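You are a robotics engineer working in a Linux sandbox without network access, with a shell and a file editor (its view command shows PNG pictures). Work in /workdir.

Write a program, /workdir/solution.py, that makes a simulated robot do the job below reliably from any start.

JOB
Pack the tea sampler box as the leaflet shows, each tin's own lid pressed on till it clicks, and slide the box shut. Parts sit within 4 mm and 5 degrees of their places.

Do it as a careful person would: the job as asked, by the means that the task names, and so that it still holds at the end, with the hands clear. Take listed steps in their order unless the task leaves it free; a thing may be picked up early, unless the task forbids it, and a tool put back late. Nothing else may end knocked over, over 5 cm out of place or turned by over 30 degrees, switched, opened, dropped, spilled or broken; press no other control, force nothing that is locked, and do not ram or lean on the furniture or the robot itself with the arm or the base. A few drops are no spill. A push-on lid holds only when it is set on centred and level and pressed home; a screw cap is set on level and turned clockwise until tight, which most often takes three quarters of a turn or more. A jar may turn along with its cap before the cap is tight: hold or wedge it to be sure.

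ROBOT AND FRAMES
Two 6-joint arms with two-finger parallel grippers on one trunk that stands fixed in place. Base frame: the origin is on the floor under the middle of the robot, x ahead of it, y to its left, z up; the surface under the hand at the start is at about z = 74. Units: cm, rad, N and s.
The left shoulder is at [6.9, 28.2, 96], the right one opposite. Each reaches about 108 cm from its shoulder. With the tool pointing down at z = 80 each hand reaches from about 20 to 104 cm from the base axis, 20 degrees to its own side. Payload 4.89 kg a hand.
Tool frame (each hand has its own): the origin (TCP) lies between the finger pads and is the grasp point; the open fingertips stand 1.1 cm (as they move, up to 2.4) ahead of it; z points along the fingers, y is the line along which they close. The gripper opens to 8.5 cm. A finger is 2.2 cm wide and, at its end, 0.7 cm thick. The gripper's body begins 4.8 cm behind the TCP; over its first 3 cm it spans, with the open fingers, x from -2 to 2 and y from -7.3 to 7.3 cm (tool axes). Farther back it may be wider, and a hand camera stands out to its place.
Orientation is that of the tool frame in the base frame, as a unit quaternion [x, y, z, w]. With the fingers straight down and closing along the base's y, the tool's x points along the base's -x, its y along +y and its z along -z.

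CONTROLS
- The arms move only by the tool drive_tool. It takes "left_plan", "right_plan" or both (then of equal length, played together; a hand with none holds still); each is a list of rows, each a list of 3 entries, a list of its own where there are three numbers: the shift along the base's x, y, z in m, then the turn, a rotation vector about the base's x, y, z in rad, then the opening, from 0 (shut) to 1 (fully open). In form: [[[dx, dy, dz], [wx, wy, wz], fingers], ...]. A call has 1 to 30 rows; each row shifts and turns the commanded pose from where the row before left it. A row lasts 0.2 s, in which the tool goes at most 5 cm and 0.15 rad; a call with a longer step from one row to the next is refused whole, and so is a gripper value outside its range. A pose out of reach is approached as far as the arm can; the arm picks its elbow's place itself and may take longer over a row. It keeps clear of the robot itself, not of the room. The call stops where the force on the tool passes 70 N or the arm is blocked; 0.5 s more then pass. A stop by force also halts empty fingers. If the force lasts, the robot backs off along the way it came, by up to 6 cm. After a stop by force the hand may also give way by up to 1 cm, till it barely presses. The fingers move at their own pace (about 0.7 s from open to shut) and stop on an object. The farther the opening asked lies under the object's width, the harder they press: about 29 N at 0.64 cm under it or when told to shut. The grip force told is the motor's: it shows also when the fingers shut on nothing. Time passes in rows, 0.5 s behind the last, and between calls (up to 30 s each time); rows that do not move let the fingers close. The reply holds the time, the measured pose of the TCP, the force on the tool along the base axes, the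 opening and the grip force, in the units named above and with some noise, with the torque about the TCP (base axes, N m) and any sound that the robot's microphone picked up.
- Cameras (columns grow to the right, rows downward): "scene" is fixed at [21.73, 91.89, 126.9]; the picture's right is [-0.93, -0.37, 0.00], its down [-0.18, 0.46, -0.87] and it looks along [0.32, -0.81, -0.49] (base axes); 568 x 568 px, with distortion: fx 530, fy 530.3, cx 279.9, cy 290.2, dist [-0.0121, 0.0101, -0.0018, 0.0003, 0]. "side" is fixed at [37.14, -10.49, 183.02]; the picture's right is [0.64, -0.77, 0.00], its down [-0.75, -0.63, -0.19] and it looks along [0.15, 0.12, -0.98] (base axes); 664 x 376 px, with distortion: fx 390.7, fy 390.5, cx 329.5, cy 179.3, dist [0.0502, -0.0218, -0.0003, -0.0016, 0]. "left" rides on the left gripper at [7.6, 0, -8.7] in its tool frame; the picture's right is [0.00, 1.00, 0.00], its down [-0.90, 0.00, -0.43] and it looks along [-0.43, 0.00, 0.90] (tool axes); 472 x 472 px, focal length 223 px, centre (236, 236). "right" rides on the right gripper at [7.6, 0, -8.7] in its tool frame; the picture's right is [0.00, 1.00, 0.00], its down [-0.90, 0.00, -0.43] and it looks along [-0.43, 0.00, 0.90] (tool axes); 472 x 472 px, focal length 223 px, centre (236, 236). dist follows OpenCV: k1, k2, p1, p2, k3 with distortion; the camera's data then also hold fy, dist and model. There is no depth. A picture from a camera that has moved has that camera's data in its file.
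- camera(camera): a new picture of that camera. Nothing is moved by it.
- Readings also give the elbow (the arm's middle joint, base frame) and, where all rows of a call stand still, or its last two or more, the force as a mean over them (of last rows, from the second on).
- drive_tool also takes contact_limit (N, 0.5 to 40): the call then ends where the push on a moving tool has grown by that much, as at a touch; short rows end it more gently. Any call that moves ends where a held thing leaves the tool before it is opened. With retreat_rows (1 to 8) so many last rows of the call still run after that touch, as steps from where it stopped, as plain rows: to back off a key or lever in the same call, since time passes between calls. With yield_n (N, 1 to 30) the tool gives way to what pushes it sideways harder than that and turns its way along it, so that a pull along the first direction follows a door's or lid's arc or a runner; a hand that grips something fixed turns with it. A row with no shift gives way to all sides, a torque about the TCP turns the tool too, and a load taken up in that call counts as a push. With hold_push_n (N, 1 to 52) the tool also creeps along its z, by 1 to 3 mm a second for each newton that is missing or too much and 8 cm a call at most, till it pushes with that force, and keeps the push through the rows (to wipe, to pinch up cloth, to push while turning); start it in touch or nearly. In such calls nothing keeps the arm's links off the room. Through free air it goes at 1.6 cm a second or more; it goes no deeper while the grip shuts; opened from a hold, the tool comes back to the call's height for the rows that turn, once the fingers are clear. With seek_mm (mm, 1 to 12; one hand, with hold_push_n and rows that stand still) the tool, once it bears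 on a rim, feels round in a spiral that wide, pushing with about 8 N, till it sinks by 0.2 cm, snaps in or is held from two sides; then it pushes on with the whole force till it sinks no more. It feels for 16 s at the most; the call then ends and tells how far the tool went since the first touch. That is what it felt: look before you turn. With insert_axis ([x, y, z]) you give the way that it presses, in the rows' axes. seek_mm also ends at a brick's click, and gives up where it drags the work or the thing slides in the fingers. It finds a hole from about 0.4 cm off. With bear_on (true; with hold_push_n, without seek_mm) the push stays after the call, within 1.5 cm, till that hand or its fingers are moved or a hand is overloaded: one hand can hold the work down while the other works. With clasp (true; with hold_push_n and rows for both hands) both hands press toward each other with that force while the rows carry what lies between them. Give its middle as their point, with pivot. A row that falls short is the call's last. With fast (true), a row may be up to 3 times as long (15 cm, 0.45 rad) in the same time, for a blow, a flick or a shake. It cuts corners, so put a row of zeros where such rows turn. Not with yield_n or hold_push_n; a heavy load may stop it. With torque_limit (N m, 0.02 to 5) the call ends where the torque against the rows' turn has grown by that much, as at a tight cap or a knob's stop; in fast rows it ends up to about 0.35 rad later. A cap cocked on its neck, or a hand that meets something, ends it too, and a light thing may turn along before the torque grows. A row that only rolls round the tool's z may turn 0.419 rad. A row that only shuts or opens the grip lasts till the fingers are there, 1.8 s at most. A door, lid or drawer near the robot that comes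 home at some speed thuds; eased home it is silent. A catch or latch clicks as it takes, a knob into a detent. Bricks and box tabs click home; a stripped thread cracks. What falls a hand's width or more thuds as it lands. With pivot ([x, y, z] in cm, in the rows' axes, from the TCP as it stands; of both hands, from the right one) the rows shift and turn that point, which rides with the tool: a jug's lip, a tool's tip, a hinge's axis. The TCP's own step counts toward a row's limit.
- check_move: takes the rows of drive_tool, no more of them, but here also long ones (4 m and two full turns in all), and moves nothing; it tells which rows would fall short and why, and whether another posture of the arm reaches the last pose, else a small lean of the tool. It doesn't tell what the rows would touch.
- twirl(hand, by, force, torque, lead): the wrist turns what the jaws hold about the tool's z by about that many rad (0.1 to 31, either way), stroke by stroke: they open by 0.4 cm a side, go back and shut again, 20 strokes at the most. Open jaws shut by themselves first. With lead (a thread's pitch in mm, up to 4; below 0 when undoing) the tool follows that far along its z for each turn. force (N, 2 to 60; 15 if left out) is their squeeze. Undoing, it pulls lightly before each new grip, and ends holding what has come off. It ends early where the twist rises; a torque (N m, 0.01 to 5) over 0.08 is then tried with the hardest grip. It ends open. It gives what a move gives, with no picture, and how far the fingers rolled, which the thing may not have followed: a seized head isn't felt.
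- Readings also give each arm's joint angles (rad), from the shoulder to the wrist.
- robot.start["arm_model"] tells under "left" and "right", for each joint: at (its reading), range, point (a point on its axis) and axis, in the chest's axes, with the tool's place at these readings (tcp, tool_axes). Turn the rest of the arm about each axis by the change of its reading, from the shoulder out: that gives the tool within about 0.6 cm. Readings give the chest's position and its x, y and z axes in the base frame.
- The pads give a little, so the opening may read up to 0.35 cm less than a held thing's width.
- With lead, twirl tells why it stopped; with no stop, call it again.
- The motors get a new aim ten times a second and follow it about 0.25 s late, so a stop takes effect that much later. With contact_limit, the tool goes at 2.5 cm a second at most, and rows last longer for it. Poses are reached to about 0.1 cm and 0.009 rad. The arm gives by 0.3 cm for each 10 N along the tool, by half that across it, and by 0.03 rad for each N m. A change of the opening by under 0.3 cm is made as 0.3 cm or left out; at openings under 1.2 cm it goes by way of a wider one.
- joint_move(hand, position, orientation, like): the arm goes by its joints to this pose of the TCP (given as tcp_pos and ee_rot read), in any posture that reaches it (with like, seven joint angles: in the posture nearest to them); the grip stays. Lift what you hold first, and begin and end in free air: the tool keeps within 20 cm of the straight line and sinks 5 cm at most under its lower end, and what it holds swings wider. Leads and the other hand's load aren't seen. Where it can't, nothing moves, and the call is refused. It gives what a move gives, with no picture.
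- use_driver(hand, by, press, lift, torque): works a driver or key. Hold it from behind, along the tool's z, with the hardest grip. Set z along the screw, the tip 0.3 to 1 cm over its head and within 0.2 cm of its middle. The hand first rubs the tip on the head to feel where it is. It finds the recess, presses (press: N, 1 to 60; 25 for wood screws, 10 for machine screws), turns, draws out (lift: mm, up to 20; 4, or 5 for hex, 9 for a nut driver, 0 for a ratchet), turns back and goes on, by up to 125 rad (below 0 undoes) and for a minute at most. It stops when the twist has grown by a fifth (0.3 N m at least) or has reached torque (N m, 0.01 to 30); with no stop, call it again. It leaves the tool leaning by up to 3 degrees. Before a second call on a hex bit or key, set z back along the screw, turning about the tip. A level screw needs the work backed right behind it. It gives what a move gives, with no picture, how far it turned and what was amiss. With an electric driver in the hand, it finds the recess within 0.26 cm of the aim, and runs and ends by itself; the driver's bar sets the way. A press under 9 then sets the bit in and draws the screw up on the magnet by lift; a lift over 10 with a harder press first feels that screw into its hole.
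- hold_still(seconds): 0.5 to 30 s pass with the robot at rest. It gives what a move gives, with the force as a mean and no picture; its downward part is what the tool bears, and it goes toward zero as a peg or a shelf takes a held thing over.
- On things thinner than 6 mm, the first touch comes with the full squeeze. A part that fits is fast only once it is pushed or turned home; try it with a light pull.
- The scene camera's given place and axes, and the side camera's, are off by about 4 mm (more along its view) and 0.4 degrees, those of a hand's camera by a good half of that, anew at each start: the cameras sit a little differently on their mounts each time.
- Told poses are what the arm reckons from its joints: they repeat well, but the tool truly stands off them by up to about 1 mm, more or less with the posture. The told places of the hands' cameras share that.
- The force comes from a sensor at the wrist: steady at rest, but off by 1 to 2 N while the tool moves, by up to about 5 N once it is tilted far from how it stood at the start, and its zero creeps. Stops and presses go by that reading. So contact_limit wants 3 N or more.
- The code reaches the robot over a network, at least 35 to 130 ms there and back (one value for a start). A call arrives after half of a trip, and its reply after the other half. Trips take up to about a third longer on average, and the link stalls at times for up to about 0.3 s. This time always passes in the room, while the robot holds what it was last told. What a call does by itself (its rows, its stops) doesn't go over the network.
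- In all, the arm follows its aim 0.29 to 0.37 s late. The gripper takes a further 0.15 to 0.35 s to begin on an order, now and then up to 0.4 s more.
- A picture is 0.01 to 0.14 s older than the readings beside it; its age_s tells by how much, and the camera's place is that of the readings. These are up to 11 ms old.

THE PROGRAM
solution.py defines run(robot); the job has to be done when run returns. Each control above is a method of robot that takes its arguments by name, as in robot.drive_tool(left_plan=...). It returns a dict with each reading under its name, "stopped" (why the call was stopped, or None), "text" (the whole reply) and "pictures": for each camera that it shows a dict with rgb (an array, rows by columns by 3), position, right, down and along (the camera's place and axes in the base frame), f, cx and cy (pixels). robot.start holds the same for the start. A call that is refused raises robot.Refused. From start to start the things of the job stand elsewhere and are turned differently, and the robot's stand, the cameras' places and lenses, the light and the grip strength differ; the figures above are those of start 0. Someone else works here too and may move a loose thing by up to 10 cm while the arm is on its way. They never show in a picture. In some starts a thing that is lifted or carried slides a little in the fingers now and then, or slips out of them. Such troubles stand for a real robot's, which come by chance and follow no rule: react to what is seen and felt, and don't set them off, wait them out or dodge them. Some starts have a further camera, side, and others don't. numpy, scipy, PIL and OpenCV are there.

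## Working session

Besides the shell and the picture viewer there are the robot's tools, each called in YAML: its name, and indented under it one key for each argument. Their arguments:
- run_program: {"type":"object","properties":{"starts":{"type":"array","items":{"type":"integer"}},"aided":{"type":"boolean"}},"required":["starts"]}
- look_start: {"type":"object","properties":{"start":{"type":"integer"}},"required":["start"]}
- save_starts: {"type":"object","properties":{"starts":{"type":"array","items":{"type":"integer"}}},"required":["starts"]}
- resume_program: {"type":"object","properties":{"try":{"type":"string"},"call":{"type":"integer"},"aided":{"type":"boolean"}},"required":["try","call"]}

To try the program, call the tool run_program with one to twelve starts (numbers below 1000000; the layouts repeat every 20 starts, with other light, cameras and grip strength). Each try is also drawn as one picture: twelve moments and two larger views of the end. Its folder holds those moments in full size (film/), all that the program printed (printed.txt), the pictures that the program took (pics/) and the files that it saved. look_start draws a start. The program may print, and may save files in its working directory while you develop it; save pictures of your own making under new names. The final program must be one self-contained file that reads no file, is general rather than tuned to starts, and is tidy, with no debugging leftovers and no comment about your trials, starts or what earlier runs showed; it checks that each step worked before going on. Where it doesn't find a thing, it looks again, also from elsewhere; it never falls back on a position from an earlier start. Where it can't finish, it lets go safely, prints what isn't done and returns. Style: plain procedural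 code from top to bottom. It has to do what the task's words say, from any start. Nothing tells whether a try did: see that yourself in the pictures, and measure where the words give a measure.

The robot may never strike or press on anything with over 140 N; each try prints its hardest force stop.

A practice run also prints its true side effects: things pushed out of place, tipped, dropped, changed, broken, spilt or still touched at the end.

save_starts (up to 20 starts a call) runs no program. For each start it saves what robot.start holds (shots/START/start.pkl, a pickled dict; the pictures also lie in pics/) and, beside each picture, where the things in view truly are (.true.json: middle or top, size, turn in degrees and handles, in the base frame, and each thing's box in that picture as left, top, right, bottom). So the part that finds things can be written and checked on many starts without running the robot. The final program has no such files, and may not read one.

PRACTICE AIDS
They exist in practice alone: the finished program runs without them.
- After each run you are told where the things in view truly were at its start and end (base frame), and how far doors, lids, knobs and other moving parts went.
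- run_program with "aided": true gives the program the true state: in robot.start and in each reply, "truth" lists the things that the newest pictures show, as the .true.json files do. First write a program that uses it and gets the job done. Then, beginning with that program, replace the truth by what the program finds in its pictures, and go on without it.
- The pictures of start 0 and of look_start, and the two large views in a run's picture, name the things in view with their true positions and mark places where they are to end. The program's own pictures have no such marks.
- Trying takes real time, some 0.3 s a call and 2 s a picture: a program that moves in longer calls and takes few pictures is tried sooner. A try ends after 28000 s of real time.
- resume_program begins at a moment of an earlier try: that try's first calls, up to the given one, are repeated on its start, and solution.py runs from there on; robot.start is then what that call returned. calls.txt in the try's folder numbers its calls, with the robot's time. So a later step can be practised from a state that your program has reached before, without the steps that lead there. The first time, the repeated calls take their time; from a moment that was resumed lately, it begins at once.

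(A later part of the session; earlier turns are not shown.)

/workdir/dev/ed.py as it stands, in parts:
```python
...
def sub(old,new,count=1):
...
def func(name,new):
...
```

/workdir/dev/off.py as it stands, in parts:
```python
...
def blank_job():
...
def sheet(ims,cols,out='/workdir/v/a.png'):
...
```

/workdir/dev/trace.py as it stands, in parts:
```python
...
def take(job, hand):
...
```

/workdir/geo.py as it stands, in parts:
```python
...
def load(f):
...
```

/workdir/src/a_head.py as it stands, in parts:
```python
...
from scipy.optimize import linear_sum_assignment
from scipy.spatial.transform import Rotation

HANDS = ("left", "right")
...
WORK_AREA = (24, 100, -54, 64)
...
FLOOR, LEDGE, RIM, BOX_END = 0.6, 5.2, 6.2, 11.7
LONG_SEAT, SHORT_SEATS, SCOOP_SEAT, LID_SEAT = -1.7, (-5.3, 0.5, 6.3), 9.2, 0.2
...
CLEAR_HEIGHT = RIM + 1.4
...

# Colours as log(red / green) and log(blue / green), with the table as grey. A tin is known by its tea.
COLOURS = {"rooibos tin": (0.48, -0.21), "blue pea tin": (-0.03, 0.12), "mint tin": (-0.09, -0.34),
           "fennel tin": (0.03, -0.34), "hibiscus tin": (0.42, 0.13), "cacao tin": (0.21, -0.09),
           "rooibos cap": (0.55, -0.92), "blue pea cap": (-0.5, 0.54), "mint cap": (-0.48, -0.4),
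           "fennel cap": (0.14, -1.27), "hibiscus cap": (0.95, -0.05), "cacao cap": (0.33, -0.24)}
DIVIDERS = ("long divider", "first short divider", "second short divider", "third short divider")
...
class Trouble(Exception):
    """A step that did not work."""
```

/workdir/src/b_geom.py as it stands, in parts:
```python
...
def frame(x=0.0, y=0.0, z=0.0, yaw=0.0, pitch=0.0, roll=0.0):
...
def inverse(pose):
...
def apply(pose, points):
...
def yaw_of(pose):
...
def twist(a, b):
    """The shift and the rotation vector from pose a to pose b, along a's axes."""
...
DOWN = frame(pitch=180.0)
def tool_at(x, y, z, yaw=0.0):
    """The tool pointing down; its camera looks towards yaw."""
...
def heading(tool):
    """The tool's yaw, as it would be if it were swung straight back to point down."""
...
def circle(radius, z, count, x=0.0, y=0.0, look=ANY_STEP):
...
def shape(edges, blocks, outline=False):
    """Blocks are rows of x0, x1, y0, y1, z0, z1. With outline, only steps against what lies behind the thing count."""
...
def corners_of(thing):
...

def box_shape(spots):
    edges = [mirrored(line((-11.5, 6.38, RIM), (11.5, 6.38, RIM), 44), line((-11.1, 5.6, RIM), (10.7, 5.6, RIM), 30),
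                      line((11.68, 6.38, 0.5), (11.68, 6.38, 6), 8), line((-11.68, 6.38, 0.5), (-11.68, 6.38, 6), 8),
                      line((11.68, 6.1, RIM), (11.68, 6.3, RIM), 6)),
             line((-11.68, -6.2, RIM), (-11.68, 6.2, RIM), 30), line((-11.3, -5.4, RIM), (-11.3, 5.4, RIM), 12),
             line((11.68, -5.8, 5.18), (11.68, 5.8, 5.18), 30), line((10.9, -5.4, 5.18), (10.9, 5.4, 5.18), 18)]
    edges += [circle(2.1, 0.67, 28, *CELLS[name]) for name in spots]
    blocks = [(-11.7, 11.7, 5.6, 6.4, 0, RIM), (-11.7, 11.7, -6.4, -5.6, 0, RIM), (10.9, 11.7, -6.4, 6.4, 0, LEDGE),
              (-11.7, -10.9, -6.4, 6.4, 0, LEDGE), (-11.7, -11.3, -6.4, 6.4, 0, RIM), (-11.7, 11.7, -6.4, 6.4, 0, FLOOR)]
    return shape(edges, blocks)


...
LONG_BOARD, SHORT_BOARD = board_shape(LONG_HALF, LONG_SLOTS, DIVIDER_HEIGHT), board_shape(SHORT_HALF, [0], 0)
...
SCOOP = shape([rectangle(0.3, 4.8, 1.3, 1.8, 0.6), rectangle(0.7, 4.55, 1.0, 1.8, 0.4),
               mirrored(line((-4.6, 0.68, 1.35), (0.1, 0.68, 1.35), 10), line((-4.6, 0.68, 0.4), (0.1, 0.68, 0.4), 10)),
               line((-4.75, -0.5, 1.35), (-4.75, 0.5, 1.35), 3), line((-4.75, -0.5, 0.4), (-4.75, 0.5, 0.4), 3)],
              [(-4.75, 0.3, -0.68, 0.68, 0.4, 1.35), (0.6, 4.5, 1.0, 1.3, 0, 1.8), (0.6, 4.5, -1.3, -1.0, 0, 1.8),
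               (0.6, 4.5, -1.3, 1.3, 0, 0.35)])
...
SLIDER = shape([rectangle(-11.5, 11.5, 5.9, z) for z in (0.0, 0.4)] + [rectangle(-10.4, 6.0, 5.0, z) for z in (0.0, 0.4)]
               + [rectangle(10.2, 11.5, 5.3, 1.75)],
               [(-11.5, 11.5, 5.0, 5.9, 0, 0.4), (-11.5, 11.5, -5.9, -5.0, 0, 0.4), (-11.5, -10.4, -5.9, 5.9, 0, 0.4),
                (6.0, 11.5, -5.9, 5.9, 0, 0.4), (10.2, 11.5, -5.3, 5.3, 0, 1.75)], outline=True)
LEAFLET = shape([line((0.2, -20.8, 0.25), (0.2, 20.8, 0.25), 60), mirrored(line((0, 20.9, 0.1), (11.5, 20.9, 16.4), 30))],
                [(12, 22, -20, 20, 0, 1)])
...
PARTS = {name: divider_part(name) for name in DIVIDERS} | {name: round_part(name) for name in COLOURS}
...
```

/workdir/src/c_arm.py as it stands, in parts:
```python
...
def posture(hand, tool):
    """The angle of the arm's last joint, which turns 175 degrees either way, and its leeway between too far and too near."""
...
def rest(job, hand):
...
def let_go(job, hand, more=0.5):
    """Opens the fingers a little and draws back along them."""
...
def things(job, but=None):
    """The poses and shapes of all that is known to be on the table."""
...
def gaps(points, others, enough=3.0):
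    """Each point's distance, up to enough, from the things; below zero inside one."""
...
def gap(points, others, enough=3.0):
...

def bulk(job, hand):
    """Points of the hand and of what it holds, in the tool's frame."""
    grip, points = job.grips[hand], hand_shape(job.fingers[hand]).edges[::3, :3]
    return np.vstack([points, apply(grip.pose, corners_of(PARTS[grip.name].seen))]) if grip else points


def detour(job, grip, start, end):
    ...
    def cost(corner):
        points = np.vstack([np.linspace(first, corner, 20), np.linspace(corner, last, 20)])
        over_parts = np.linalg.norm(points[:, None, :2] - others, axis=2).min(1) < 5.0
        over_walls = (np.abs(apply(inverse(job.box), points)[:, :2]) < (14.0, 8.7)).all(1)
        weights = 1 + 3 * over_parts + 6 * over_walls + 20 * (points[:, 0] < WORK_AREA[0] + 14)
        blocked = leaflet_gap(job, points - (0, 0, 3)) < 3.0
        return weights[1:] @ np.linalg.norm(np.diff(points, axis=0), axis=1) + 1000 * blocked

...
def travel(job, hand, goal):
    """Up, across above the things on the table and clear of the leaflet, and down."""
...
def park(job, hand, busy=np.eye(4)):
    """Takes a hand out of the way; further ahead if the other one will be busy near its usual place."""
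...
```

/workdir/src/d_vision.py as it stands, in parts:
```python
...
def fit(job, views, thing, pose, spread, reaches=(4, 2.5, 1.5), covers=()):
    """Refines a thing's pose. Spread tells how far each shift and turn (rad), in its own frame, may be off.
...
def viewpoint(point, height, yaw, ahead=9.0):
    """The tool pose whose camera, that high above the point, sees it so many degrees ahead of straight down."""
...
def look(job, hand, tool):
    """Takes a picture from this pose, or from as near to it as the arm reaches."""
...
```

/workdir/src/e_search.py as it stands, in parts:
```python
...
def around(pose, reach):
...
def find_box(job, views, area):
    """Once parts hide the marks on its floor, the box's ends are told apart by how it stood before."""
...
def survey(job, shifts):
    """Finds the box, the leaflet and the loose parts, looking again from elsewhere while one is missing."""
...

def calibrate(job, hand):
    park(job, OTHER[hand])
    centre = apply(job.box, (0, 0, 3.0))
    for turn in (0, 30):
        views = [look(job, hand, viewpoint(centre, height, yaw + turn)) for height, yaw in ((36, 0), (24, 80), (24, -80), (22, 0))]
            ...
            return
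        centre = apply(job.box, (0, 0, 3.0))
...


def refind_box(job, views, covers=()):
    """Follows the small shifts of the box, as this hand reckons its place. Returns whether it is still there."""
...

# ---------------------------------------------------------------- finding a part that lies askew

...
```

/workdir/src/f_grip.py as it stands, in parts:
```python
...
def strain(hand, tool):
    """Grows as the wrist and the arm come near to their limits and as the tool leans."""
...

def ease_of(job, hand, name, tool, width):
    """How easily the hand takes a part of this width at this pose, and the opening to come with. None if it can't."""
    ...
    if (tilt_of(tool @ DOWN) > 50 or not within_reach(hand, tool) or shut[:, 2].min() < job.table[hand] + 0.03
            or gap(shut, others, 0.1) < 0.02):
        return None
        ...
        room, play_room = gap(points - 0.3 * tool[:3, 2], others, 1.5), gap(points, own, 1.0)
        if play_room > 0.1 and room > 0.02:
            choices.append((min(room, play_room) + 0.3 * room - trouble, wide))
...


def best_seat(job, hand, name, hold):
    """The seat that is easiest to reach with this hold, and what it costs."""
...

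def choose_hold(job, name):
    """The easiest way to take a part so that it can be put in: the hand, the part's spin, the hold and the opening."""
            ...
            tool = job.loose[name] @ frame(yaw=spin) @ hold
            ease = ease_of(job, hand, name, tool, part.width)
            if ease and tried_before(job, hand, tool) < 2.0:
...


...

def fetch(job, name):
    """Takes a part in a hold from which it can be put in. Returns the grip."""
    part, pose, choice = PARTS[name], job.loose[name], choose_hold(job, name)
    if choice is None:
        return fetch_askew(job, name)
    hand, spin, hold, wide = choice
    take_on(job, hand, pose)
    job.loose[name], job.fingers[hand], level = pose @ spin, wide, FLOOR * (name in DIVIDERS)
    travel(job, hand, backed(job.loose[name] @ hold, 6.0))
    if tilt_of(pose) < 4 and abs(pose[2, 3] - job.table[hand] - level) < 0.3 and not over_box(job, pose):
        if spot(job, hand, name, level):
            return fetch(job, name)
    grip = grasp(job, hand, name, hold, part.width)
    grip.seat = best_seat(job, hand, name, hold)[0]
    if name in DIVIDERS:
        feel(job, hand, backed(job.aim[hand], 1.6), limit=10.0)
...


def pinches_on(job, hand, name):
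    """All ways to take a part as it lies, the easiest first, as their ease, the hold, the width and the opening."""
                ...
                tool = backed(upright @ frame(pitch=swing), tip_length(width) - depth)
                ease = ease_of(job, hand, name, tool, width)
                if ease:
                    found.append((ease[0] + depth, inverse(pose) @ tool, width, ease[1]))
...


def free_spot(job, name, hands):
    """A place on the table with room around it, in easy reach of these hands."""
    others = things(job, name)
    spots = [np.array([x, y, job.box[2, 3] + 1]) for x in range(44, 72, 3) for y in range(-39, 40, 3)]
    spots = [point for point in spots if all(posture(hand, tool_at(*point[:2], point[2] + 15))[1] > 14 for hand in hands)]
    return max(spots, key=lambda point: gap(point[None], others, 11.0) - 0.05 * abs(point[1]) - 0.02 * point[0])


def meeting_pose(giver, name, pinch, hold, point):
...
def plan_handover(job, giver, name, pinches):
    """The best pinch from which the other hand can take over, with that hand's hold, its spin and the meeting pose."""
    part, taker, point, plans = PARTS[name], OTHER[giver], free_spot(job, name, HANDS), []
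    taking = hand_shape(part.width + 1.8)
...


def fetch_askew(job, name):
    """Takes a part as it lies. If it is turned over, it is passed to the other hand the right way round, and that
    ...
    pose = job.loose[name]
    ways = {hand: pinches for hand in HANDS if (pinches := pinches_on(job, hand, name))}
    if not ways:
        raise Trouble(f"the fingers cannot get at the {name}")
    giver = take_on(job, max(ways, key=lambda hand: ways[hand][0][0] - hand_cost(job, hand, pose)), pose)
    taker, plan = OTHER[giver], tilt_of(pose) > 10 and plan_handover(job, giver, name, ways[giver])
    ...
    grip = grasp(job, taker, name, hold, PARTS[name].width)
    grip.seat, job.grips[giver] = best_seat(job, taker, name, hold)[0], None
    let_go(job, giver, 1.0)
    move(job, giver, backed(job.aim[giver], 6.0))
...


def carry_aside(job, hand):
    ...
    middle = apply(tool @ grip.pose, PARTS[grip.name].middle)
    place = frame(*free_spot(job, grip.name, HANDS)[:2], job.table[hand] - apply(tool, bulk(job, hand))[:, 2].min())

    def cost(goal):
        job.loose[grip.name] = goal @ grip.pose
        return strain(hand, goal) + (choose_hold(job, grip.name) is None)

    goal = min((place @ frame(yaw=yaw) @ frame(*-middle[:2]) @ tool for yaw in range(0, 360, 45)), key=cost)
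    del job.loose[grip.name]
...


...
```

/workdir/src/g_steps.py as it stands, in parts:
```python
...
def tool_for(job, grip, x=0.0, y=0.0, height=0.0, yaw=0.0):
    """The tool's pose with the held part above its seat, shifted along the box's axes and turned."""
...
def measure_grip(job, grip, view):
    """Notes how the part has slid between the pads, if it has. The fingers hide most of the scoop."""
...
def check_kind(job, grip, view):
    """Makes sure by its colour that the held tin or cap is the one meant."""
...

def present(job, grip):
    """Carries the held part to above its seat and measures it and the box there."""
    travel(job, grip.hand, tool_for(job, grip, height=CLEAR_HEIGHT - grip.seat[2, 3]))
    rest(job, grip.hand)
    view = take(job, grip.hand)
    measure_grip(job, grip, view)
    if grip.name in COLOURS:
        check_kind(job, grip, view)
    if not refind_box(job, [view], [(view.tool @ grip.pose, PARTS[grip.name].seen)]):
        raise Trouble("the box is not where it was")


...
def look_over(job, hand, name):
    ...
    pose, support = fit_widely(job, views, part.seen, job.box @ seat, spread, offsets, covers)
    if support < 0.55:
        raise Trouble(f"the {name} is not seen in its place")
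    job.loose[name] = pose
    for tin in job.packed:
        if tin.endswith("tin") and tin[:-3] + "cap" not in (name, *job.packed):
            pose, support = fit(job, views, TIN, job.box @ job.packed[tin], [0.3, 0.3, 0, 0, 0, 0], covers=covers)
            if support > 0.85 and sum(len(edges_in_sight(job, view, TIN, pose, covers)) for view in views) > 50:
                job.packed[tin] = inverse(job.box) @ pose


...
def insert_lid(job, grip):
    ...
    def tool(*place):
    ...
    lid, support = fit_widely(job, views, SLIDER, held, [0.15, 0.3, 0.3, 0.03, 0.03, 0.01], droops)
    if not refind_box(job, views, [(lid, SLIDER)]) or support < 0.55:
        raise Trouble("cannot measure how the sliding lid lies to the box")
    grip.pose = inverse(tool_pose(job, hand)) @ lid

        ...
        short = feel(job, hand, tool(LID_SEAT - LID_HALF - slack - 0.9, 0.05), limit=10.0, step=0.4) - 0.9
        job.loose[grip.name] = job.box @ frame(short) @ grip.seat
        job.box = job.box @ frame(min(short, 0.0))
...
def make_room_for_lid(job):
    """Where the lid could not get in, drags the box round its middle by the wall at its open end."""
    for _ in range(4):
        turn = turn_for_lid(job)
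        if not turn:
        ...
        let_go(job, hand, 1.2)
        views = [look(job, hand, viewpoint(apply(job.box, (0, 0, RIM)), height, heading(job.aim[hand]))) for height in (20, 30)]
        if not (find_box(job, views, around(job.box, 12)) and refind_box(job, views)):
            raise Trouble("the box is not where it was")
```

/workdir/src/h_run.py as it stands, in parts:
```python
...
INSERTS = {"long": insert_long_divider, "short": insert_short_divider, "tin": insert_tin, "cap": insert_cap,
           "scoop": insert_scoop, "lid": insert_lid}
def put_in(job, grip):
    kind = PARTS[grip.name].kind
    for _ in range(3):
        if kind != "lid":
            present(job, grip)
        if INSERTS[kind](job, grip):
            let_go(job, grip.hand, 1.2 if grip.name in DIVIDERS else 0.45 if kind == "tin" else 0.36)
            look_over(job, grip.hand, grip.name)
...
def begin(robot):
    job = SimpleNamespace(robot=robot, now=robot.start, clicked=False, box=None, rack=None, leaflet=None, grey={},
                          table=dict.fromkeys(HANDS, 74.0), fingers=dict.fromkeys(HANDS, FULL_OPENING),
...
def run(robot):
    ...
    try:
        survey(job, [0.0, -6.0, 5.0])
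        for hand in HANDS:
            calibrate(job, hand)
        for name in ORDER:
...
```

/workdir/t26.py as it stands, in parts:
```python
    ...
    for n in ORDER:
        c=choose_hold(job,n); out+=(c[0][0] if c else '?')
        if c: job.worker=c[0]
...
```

```bash
cd /workdir; python3 - <<'E'
exec(open('dev/ed.py').read())
sub("from scipy.spatial.transform import Rotation","from scipy.spatial import ConvexHull\nfrom scipy.spatial.transform import Rotation")
sub('''def bulk(job, hand):''','''def inland(job, points):
    """How far points lie within the outline of all that stood on the table at first, where there is surely table."""
    return -(points[:, :2] @ job.ground[:, :2].T + job.ground[:, 2]).max(1)


def bulk(job, hand):''')
sub("20 * (points[:, 0] < WORK_AREA[0] + 14)","3 * np.maximum(0.0, 6.0 - inland(job, points))")
sub('''def calibrate(job, hand):''','''def mark_out_table(job):
    points = [apply(pose, corners_of(thing)) for pose, thing in things(job) if pose is not job.leaflet]
    points += [] if job.leaflet is None else [apply(job.leaflet, LEAFLET.edges[:, :3])]
    job.ground = ConvexHull(np.vstack(points)[:, :2]).equations


def calibrate(job, hand):''')
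sub('''        survey(job, [0.0, -6.0, 5.0])
''','''        survey(job, [0.0, -6.0, 5.0])
        mark_out_table(job)
''')
func("free_spot",'''def free_spot(job, name):
    """A place on the table with room around it, in easy reach of both hands."""
    spots = np.array([(x, y, job.box[2, 3] + 1) for x in range(42, 90, 2) for y in range(-44, 45, 2)])
    spare = np.array([min(posture(hand, tool_at(x, y, z + 15))[1] for hand in HANDS) for x, y, z in spots])
    room = np.minimum(gaps(spots, things(job, name), 11.0), inland(job, spots) + 2)
    return spots[np.argmax(room - np.maximum(0.0, 14 - spare) / 2 - 0.02 * np.abs(spots[:, 1]))]
''')
sub("free_spot(job, name, HANDS)","free_spot(job, name)")
sub("free_spot(job, grip.name, HANDS)","free_spot(job, grip.name)")
sub('''        job.loose[grip.name] = goal @ grip.pose
        return strain(hand, goal) + (choose_hold(job, grip.name) is None)
''','''        job.loose[grip.name] = goal @ grip.pose
        room = gap(apply(goal @ grip.pose, PARTS[grip.name].whole.edges[:, :3]), things(job, grip.name), 1.5)
        return strain(hand, goal) + (choose_hold(job, grip.name) is None) - 2 * room
''')
sub("for yaw in range(0, 360, 45)), key=cost)","for yaw in range(0, 360, 30)), key=cost)")
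sub('''# ---------------------------------------------------------------- finding a part that lies askew''','''def follow_box(job, hand):
    """Looks from higher up for the box when it has been moved."""
    views = [look(job, hand, viewpoint(apply(job.box, (0, 0, RIM)), height, heading(job.aim[hand]))) for height in (24, 32)]
    if not (find_box(job, views, around(job.box, 12)) and refind_box(job, views)):
        raise Trouble("the box is not where it was")


# ---------------------------------------------------------------- finding a part that lies askew''')
sub('''        views = [look(job, hand, viewpoint(apply(job.box, (0, 0, RIM)), height, heading(job.aim[hand]))) for height in (20, 30)]
        if not (find_box(job, views, around(job.box, 12)) and refind_box(job, views)):
            raise Trouble("the box is not where it was")
''','''        follow_box(job, hand)
''')
func("present",'''def present(job, grip):
    """Carries the held part to above its seat and measures it and the box there. Returns whether the box was there."""
    grip.seat = best_seat(job, grip.hand, grip.name, inverse(grip.pose))[0]
    travel(job, grip.hand, tool_for(job, grip, height=CLEAR_HEIGHT - grip.seat[2, 3]))
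    rest(job, grip.hand)
    view = take(job, grip.hand)
    measure_grip(job, grip, view)
    if grip.name in COLOURS:
        check_kind(job, grip, view)
    return refind_box(job, [view], [(view.tool @ grip.pose, PARTS[grip.name].seen)])
''')
sub('''    grip.seat = best_seat(job, hand, name, hold)[0]
    if name in DIVIDERS:''','''    if name in DIVIDERS:''')
sub('''    grip.seat, job.grips[giver] = best_seat(job, taker, name, hold)[0], None
''','''    job.grips[giver] = None
''')
sub('''        if kind != "lid":
            present(job, grip)
        if INSERTS[kind](job, grip):''','''        if kind != "lid" and not present(job, grip):
            follow_box(job, grip.hand)
        elif INSERTS[kind](job, grip):''')
sub('''    for _ in range(3):
        if kind != "lid" and''','''    for _ in range(4):
        if kind != "lid" and''')
sub('''    if not refind_box(job, views, [(lid, SLIDER)]) or support < 0.55:
        raise Trouble("cannot measure how the sliding lid lies to the box")
''','''    if support < 0.55:
        raise Trouble("the sliding lid is not held as it should be")
    if not refind_box(job, views, [(lid, SLIDER)]):
        follow_box(job, helper)
        park(job, helper)
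        return False
''')
sub("job.loose[grip.name] = job.box @ frame(short) @ grip.seat","job.loose[grip.name] = job.box @ frame(short + LID_SEAT, 0, LEDGE)")
sub("box=None, rack=None, leaflet=None, grey={},","box=None, rack=None, leaflet=None, ground=None, grey={},")
E
cat > t28.py <<'E'
exec(open('dev/off.py').read())
import time
ims=[]
for f in sorted(glob.glob('v/job_*.pkl')):
    job=SimpleNamespace(**pickle.load(open(f,'rb'))); t=time.time(); job.misses={h:[] for h in HANDS}
    mark_out_table(job); p=free_spot(job,'long divider'); others=things(job,'long divider')
    g=max(gap(apply(frame(*p[:2],74,y),LONG_BOARD.edges[:,:3]),others) for y in range(0,360,30))
    im=np.full((330,240,3),255,np.uint8); P=lambda q:(int(3*(q[0]-22)),int(3*(60-q[1])))
    for x in range(22,102):
        for y in range(-50,60):
            if inland(job,np.array([[x,y,0.]]))[0]>0: cv2.circle(im,P((x,y)),2,(220,220,220),-1)
    for pose,th in things(job):
        for q in apply(pose,th.edges[:,:3]): cv2.circle(im,P(q),1,(0,0,0),-1)
    cv2.circle(im,P(p),5,(0,0,255),-1); ims.append(im)
    print(f[6:8],p[:2],'room',round(gap(p[None],others,11),1),'inland',inland(job,p[None]).round(1),'longgap',round(g,1),[round(posture(h,tool_at(*p[:2],90))[1]) for h in HANDS],round(time.time()-t,1))
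sheet(ims,7)
E
python3 t28.py
```

```text
20 [ 50. -10.] room 7 inland [10.1] longgap 3.0 [22, 35] 0.2
21 [56. 18.] room 6 inland [10.5] longgap 0.1 [34, 12] 0.2
22 [46. -6.] room 4 inland [8.9] longgap 0.0 [28, 36] 0.2
23 [52. 18.] room 7 inland [17.9] longgap 2.0 [38, 15] 0.2
24 [50. 18.] room 5 inland [11.5] longgap 1.2 [39, 16] 0.2
25 [56. 14.] room 5 inland [10.3] longgap 2.7 [32, 15] 0.2
26 [66. -2.] room 4 inland [18.5] longgap 3.0 [16, 18] 0.2
27 [ 46. -10.] room 7 inland [18.1] longgap 1.3 [25, 38] 0.2
28 [48. 18.] room 7 inland [16.1] longgap 3.0 [41, 17] 0.2
29 [ 52. -14.] room 6 inland [4.6] longgap 2.4 [18, 36] 0.2
30 [46.  4.] room 4 inland [6.6] longgap 0.0 [35, 29] 0.3
31 [44. 24.] room 9 inland [6.7] longgap 3.0 [47, 14] 0.3
32 [42. 18.] room 7 inland [5.3] longgap 3.0 [46, 20] 0.3
33 [52. 18.] room 5 inland [4.5] longgap 1.4 [38, 15] 0.2
34 [74.  0.] room 7 inland [18.4] longgap 1.7 [11, 11] 0.2
35 [62.  6.] room 6 inland [18.5] longgap 1.2 [24, 17] 0.2
36 [ 58. -14.] room 5 inland [16.6] longgap 3.0 [14, 31] 0.2
37 [ 42. -12.] room 7 inland [12.5] longgap 3.0 [25, 42] 0.2
38 [42. 24.] room 6 inland [6.3] longgap 2.0 [48, 15] 0.2
39 [56. 16.] room 5 inland [17.3] longgap 1.3 [33, 14] 0.2
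```

View /workdir/v/a.png

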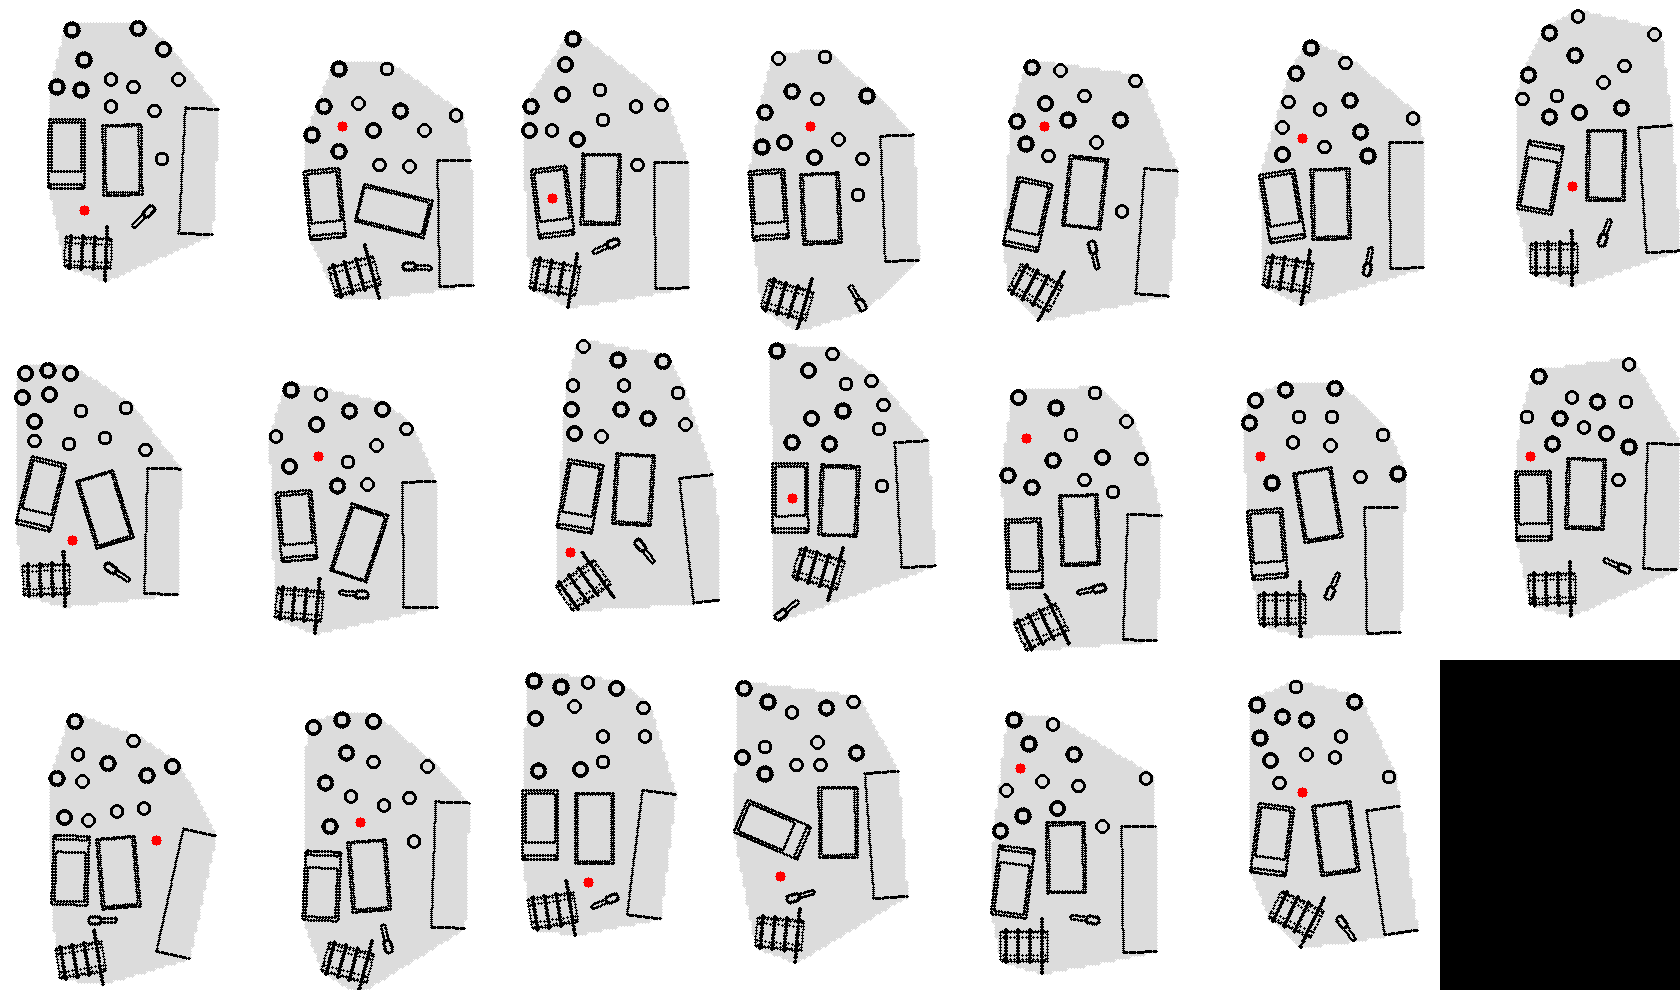

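```bash
cd /workdir; python3 - <<'E'
exec(open('dev/ed.py').read())
func("free_spot",'''def free_spot(job, name, hands):
    """A place on the table with room around it, in easy reach of these hands."""
    others = [(pose, boxed(thing)) for pose, thing in things(job, name)]
    spots = np.array([(x, y, job.box[2, 3] + 1) for x in range(42, 90, 2) for y in range(-44, 45, 2)])
    spare = np.array([min(posture(hand, tool_at(x, y, z + 15))[1] for hand in hands) for x, y, z in spots])
    room = np.minimum(gaps(spots, others, 11.0), inland(job, spots) + 4)
    return spots[np.argmax(room - np.maximum(0.0, 14 - spare) / 2 - 0.02 * np.abs(spots[:, 1]))]
''')
sub('''def box_shape(spots):''','''def boxed(thing):
    """The same shape with one block around all of it."""
    return shape([thing.edges], [np.c_[corners_of(thing).min(0), corners_of(thing).max(0)].ravel()])


def box_shape(spots):''')
sub("OTHER[giver], free_spot(job, name), []","OTHER[giver], free_spot(job, name, HANDS), []")
sub("free_spot(job, grip.name)[","free_spot(job, grip.name, [hand])[")
E
sed -i "s/p=free_spot(job,'long divider');/p=free_spot(job,'long divider',[sys.argv[1]]);/" t28.py; python3 t28.py right > v/o0.txt; python3 t28.py left > v/o1.txt; paste v/o0.txt v/o1.txt | sed 's/inland//g;s/longgap//g'
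```

```text
20 [ 74. -22.] room 8  [4.]  3.0 [-3, 19] 0.1	20 [ 44. -10.] room 7  [4.3]  3.0 [26, 40] 0.2
21 [ 76. -36.] room 5  [2.3]  3.0 [-14, 20] 0.2	21 [74. 12.] room 6  [21.4]  1.9 [16, 4] 0.2
22 [ 70. -32.] room 10  [7.4]  3.0 [-7, 25] 0.2	22 [74. 14.] room 6  [13.8]  3.0 [17, 3] 0.2
23 [ 58. -30.] room 8  [16.5]  3.0 [2, 36] 0.1	23 [52. 18.] room 7  [17.9]  2.0 [38, 15] 0.2
24 [ 70. -38.] room 8  [4.7]  3.0 [-12, 26] 0.2	24 [78. 10.] room 7  [12.9]  2.4 [12, 2] 0.2
25 [ 68. -30.] room 8  [7.5]  2.4 [-4, 27] 0.1	25 [82. 28.] room 7  [3.5]  3.0 [13, -13] 0.2
26 [ 66. -14.] room 7  [17.]  2.2 [8, 24] 0.2	26 [76. 44.] room 6  [10.7]  3.0 [20, -20] 0.2
27 [ 46. -10.] room 7  [18.1]  1.3 [25, 38] 0.2	27 [ 46. -10.] room 7  [18.1]  1.3 [25, 38] 0.2
28 [48. 18.] room 7  [16.1]  3.0 [41, 17] 0.2	28 [48. 18.] room 7  [16.1]  3.0 [41, 17] 0.2
29 [ 74. -26.] room 8  [6.2]  3.0 [-5, 20] 0.2	29 [ 50. -14.] room 7  [2.6]  2.4 [19, 37] 0.2
30 [ 72. -20.] room 8  [6.]  3.0 [0, 21] 0.2	30 [44. 38.] room 8  [5.2]  3.0 [50, 2] 0.2
31 [42. 24.] room 10  [4.7]  3.0 [48, 15] 0.2	31 [44. 26.] room 9  [6.4]  3.0 [47, 13] 0.2
32 [ 60. -18.] room 7  [20.8]  0.7 [10, 31] 0.2	32 [42. 18.] room 7  [5.3]  3.0 [46, 20] 0.2
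33 [ 76. -26.] room 7  [4.5]  3.0 [-7, 18] 0.2	33 [50. 20.] room 7  [2.3]  2.3 [40, 14] 0.2
34 [ 66. -40.] room 8  [5.]  3.0 [-11, 30] 0.2	34 [80. 14.] room 8  [6.7]  3.0 [11, -2] 0.2
35 [ 80. -34.] room 7  [5.]  3.0 [-15, 16] 0.2	35 [76. 30.] room 7  [3.6]  3.0 [19, -10] 0.2
36 [ 60. -14.] room 6  [16.2]  3.0 [13, 29] 0.2	36 [50. 34.] room 8  [13.1]  3.0 [44, 3] 0.2
37 [ 64. -24.] room 10  [6.]  3.0 [3, 29] 0.2	37 [ 42. -12.] room 7  [12.5]  3.0 [25, 42] 0.2
38 [ 60. -36.] room 8  [6.5]  3.0 [-4, 35] 0.2	38 [72. 24.] room 9  [5.3]  3.0 [22, -3] 0.2
39 [ 74. -18.] room 7  [15.4]  -0.0 [0, 18] 0.2	39 [74. 20.] room 7  [12.7]  2.2 [19, -1] 0.2
```

```bash
cd /workdir; for s in 62 63 64 65 69; do grep -A14 "pack \['scoop" runs/022_start$s/log.txt | grep -E "lim 4|opened|TRUE|refind|look_over" | cut -c1-130; echo; done; cat > t29.py <<'E'
exec(open('dev/off.py').read())
for d in sorted(glob.glob('runs/02[02]_*')):
    F=pickle.load(open(d+'/fits.pkl','rb'))
    cams=[int(l.split()[0]) for l in open(d+'/calls.txt') if l.strip().endswith('camera')]
    files=sorted((f for f in glob.glob(d+'/pics/*.png') if not os.path.basename(f).startswith('000')),key=lambda f:int(os.path.basename(f).split('_')[0]))
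    PIC=dict(zip(cams[::-1],files[::-1]))
    L=[x for x in F if x[2]=='SCOOP' and x[6]<0.4 and x[4][2,3]>78]
    if not L: continue
    x=L[0]; f=PIC[x[0]]; h=x[1]; p=json.load(open(f[:-4]+'.json')); p['rgb']=cv2.imread(f)[:,:,::-1]
    job=blank_job(); job.told_mount[h]=x[8]; job.mount[h]=x[7]; job.now={h+'_gripper_width':x[6]}
    job.robot=SimpleNamespace(camera=lambda camera:{'pictures':{h:p}}); v=take(job,h)
    piv=frame(2.55,-1.15,1)
    q,s=fit(job,[v],SCOOP,x[3],[.2,.15,0,0,0,.04],(5,3,1.5)); t=twist(x[3]@piv,q@piv); t[3:]*=57.3
    print(d,x[0],'hold yaw',round(yaw_of(inverse(v.tool@DOWN)@x[3])),s.__round__(2),t.round(2))
E
python3 t29.py
```

```text
  #535 refind_box FILLED_BOX 0.92 [ 0.05 -0.14  0.    0.    0.    0.19]
  #539 r lim 4.0 box[ 8.2  -2.41  3.93] F[ 0.3  0.3 -0.9] w0.29 row 21 (right hand): TOUCH 
  #544 TRUE caddy scoop (0.30 -0.13 z1.5 t0 y1)
  #547 refind_box FILLED_BOX 0.86 [-0.17  0.04  0.    0.    0.   -0.12]
  #547 look_over SCOOP 0.84 [0.05 0.31 0.03 0.19 0.17 0.82]

  #484 refind_box FILLED_BOX 0.94 [0.03 0.07 0.   0.   0.   0.11]
  #486 r lim 4.0 box[ 8.15 -2.51  3.85] F[-0.3 -0.9  1.4] w0.28 row 20 (right hand): TOUCH 
  #491 TRUE rooibos tin (0.19 -0.12 z2.5 t0); hibiscus tin (0.20 -0.02 z2.5 t0); caddy scoop (0.20 -0.03 z1.5 t0 y3)
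  #494 refind_box FILLED_BOX 0.86 [-0.25 -0.    0.    0.    0.   -0.27]
  #494 look_over SCOOP 0.88 [ 0.02  0.15 -0.03 -0.09 -0.26  2.66]

  #554 refind_box FILLED_BOX 0.97 [-0.02 -0.07  0.    0.    0.    0.08]
  #556 r lim 4.0 box[ 8.22 -2.58  3.88] F[0.2 0.  1.8] w0.27  
  #561 TRUE rooibos tin (-0.06 0.15 z2.5 t0); caddy scoop (0.16 -0.12 z1.5 t0 y2)
  #564 refind_box FILLED_BOX 0.97 [-0.18  0.02  0.    0.    0.   -0.33]
  #564 look_over SCOOP 0.84 [ 0.03  0.11  0.05 -0.35  0.09  2.31]

  #434 refind_box FILLED_BOX 0.73 [0.09 0.05 0.   0.   0.   0.09]
  #437 r lim 4.0 box[ 8.17 -2.4   3.94] F[ 0.  -0.7  1.3] w0.29  
  #442 TRUE caddy scoop (0.20 -0.03 z1.5 t0 y2)
  #445 refind_box FILLED_BOX 0.86 [-0.25  0.03  0.    0.    0.   -0.23]
  #445 look_over SCOOP 0.88 [-0.    0.19 -0.01 -0.11 -0.1   2.16]

  #431 refind_box FILLED_BOX 0.92 [-0.03 -0.    0.    0.    0.    0.06]
  #433 r lim 4.0 box[ 8.18 -2.41  4.06] F[-0.1 -0.6  0.2] w0.3  
  #438 TRUE rooibos tin (-0.23 0.12 z2.5 t0); cacao tin (0.00 0.13 z2.5 t0); caddy scoop (0.12 0.05 z1.5 t0 y2); rooibos lid (-0.2
  #441 refind_box FILLED_BOX 0.95 [-0.24  0.01  0.    0.    0.   -0.45]
  #441 look_over SCOOP 0.82 [-0.06  0.14 -0.05 -0.14 -0.16  2.17]

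runs/020_start47 467 hold yaw -180 0.81 [-0.08 -0.01  0.    0.    0.   -0.26]
runs/020_start50 440 hold yaw 0 0.5 [-0.13  0.1   0.    0.   -0.    1.96]
runs/020_start51 570 hold yaw 0 0.52 [-0.1  -0.   -0.    0.    0.    0.13]
runs/020_start57 509 hold yaw -180 0.71 [-0.04  0.03  0.   -0.   -0.   -0.2 ]
runs/020_start61 577 hold yaw -180 0.94 [-0.06  0.01  0.    0.   -0.   -0.39]
runs/022_start62 535 hold yaw 0 0.71 [ 0.   -0.01  0.    0.    0.    0.75]
runs/022_start63 484 hold yaw -180 0.88 [ 0.01  0.    0.    0.    0.   -0.13]
runs/022_start64 554 hold yaw 0 0.63 [-0.04  0.01  0.    0.    0.    0.46]
runs/022_start65 434 hold yaw -180 0.88 [ 0.05 -0.01 -0.    0.   -0.   -0.34]
runs/022_start69 431 hold yaw -180 0.56 [ 0.09  0.06 -0.    0.    0.    0.34]
```

```bash
cd /workdir; ./build.sh dev runs/020_start47/state_458.pkl 'mark_out_table(job); job.ground[:,2]-=30
for more in (0.33,0.5,0.7,1.0,0.33,0.5,0.7,1.0):
    grip=fetch(job,"scoop"); present(job,grip); b0=job.box; ok=insert_scoop(job,grip); w=opening(job,grip.hand); u=apply(inverse(b0),tool_pose(job,grip.hand)[:3,3])
    job.grips[grip.hand]=None; job.loose["scoop"]=tool_pose(job,grip.hand)@grip.pose
    w2=set_fingers(job,grip.hand,w+more); F=job.now[grip.hand+"_ft_force"]
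    play(job, grip.hand, route(job, grip.hand, [backed(job.aim[grip.hand], 5.0)], 1.5))
    look_over(job,grip.hand,"scoop"); t=twist(job.box@PARTS["scoop"].seats[0],job.loose["scoop"])
    print(more,ok,w,w2,u,"box",twist(b0,job.box)[:2],"scoop",t[:2],round(57.3*t[5],1))
'
```

```text
(no output)
```

resume_program:
  try: "020_start47"
  call: 458
  aided: true

```text
start 47: the program ran to its end; ended at 772 s after 42 calls; force stops 0; side effects: none; picture: runs/023_start47/film.png
truly, at the start (base frame, cm): sampler box middle [57.0, 0.1, 77.1], turned -73.0 degrees; long divider middle [43.4, -23.1, 76.4], turned -88.0 degrees; short divider middle [31.4, -23.4, 76.4], turned -88.0 degrees; short divider middle [35.4, -23.3, 76.4], turned -88.0 degrees; short divider middle [39.4, -23.2, 76.4], turned -88.0 degrees; rooibos tin middle [57.2, 23.8, 75.9], turned 67.0 degrees; mint tin middle [70.5, 19.7, 75.9], turned -165.0 degrees; hibiscus tin middle [33.4, 22.8, 75.9], turned 88.0 degrees; blue pea tin middle [49.2, 33.3, 75.9], turned -150.0 degrees; fennel tin middle [45.1, 22.2, 75.9], turned 9.0 degrees; cacao tin middle [64.1, 33.8, 75.9], turned 12.0 degrees; caddy scoop middle [61.0, -20.9, 74.9], turned -123.0 degrees; sliding lid middle [35.7, 5.3, 74.9], turned -104.0 degrees; rooibos lid middle [45.5, 45.9, 74.6], turned -100.0 degrees; mint lid middle [29.6, 37.4, 74.6], turned -15.0 degrees; hibiscus lid middle [33.4, 29.4, 74.6], turned -96.0 degrees
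truly, at the end (base frame, cm): sampler box middle [56.8, 0.6, 77.1], turned -78.0 degrees; long divider middle [56.4, 2.3, 76.4], turned -78.0 degrees; short divider middle [58.1, -5.5, 76.4], turned -168.0 degrees; short divider middle [56.8, 0.2, 76.4], turned -168.0 degrees; short divider middle [55.7, 5.8, 76.4], turned -168.0 degrees; rooibos tin middle [58.1, 9.2, 76.5], turned 119.0 degrees; mint tin middle [59.2, 3.8, 76.5], turned -155.0 degrees; hibiscus tin middle [60.3, -2.1, 76.5], turned 100.0 degrees; blue pea tin middle [52.3, 8.1, 76.5], turned 177.0 degrees; cacao tin middle [54.7, -3.3, 76.5], turned 21.0 degrees; caddy scoop middle [58.7, -8.5, 75.5], turned -79.0 degrees; sliding lid middle [35.7, 5.3, 74.9], turned -104.0 degrees; rooibos lid middle [58.1, 9.2, 78.2], turned -47.0 degrees; mint lid middle [59.2, 3.8, 78.2], turned -6.0 degrees; hibiscus lid middle [60.3, -2.1, 78.2], turned -86.0 degrees; blue pea lid middle [52.3, 8.1, 78.2], turned -178.0 degrees
0.33 True 0.27 0.57 [ 8.14 -2.49  4.  ] box [-0.33  0.02] scoop [0.04 0.27] 1.0
0.5 True 0.27 0.8 [ 8.17 -2.42  3.95] box [-0.12  0.05] scoop [-0.05  0.15] -0.2
olution.py", line 1235, in fetch
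    return fetch_askew(job, name)
  File "solution.py", line 1765, in g
    try: out = f(job, *a, **k)
               ~^^^^^^^^^^^^^^
  File "solution.py", line 1308, in fetch_askew
    raise Trouble(f"the fingers cannot get at the {name}")
<run_path>.Trouble: the fingers cannot get at the scoop

calls 500 clock 771.8
off: mintin 0.26 minlid 0.26
```

```bash
cd /workdir; python3 - <<'E'
exec(open('dev/ed.py').read())
sub('let_go(job, grip.hand, 1.2 if grip.name in DIVIDERS else 0.45 if kind == "tin" else 0.36)','let_go(job, grip.hand, RELEASES[kind])')
sub('''
# Colours as log''','''
# How much the fingers open to let go of a part in the box, and the room they want round them, if need be less and less.
RELEASES = {"long": 1.2, "short": 1.2, "tin": 0.45, "cap": 0.36, "scoop": 0.52, "lid": 0.45}
CLEARANCES = (0.02, -0.15, -0.35)

# Colours as log''')
sub("def ease_of(job, hand, name, tool, width):","def ease_of(job, hand, name, tool, width, clearance):")
sub("or gap(shut, others, 0.1) < 0.02):","or gap(shut, others, 0.1) < clearance):")
sub("if play_room > 0.1 and room > 0.02:","if play_room > 0.1 and room > clearance:")
sub("def choose_hold(job, name):","def choose_hold(job, name, clearance):")
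sub("ease_of(job, hand, name, tool, part.width)","ease_of(job, hand, name, tool, part.width, clearance)")
sub("def pinches_on(job, hand, name):","def pinches_on(job, hand, name, clearance):")
sub("ease = ease_of(job, hand, name, tool, width)\n","ease = ease_of(job, hand, name, tool, width, clearance)\n")
sub("(choose_hold(job, grip.name) is None)","(choose_hold(job, grip.name, CLEARANCES[0]) is None)")
sub('''def fetch(job, name):
    """Takes a part in a hold from which it can be put in. Returns the grip."""
    part, pose, choice = PARTS[name], job.loose[name], choose_hold(job, name)
    if choice is None:
        return fetch_askew(job, name)
    hand, spin, hold, wide = choice
''','''def fetch(job, name):
    """Takes a part. Returns the grip if it can be put in from that, else None."""
    for clearance in CLEARANCES:
        if choice := choose_hold(job, name, clearance):
            return fetch_upright(job, name, *choice)
        if ways := {hand: pinches for hand in HANDS if (pinches := pinches_on(job, hand, name, clearance))}:
            return fetch_askew(job, name, ways)
    raise Trouble(f"the fingers cannot get at the {name}")


def fetch_upright(job, name, hand, spin, hold, wide):
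    part, pose = PARTS[name], job.loose[name]
''')
sub('''def fetch_askew(job, name):''','''def fetch_askew(job, name, ways):''')
sub('''    ways = {hand: pinches for hand in HANDS if (pinches := pinches_on(job, hand, name))}
    if not ways:
        raise Trouble(f"the fingers cannot get at the {name}")
''','')
E
sed -i 's/c=choose_hold(job,n);/c=choose_hold(job,n,.02);/' t26.py; ./build.sh dev; grep -h "left the tool" runs/0[12]*/log.txt | grep -v TEST | cut -c1-75 | awk '{print $2,$5,$6,$7,$8}' | tr '\n' ';'
```

```text
r box[10.92 10.7 13. ];l box[-47.1 -11.22 12.82] F[;l box[-21.87 18.22 13.04] F[-0.2;r box[-25.53 18.81 7.1 ];TROUBLE the right hand was;r box[-3.32 -7.08 18.08] F[-0.8;l box[ -4.62 -15.73 10.16];r box[ 15.21 -14.29 12.22];l box[-9.21 16.02 12.7 ];r box[ 15.55 -18.87 12.02];l box[-22.89 26.45 12.87] F[;r box[ 30.29 -21.06 6.7;l box[-4.94 10.86 12.6 ];r box[ 2.44 -10.52 12.09];
```

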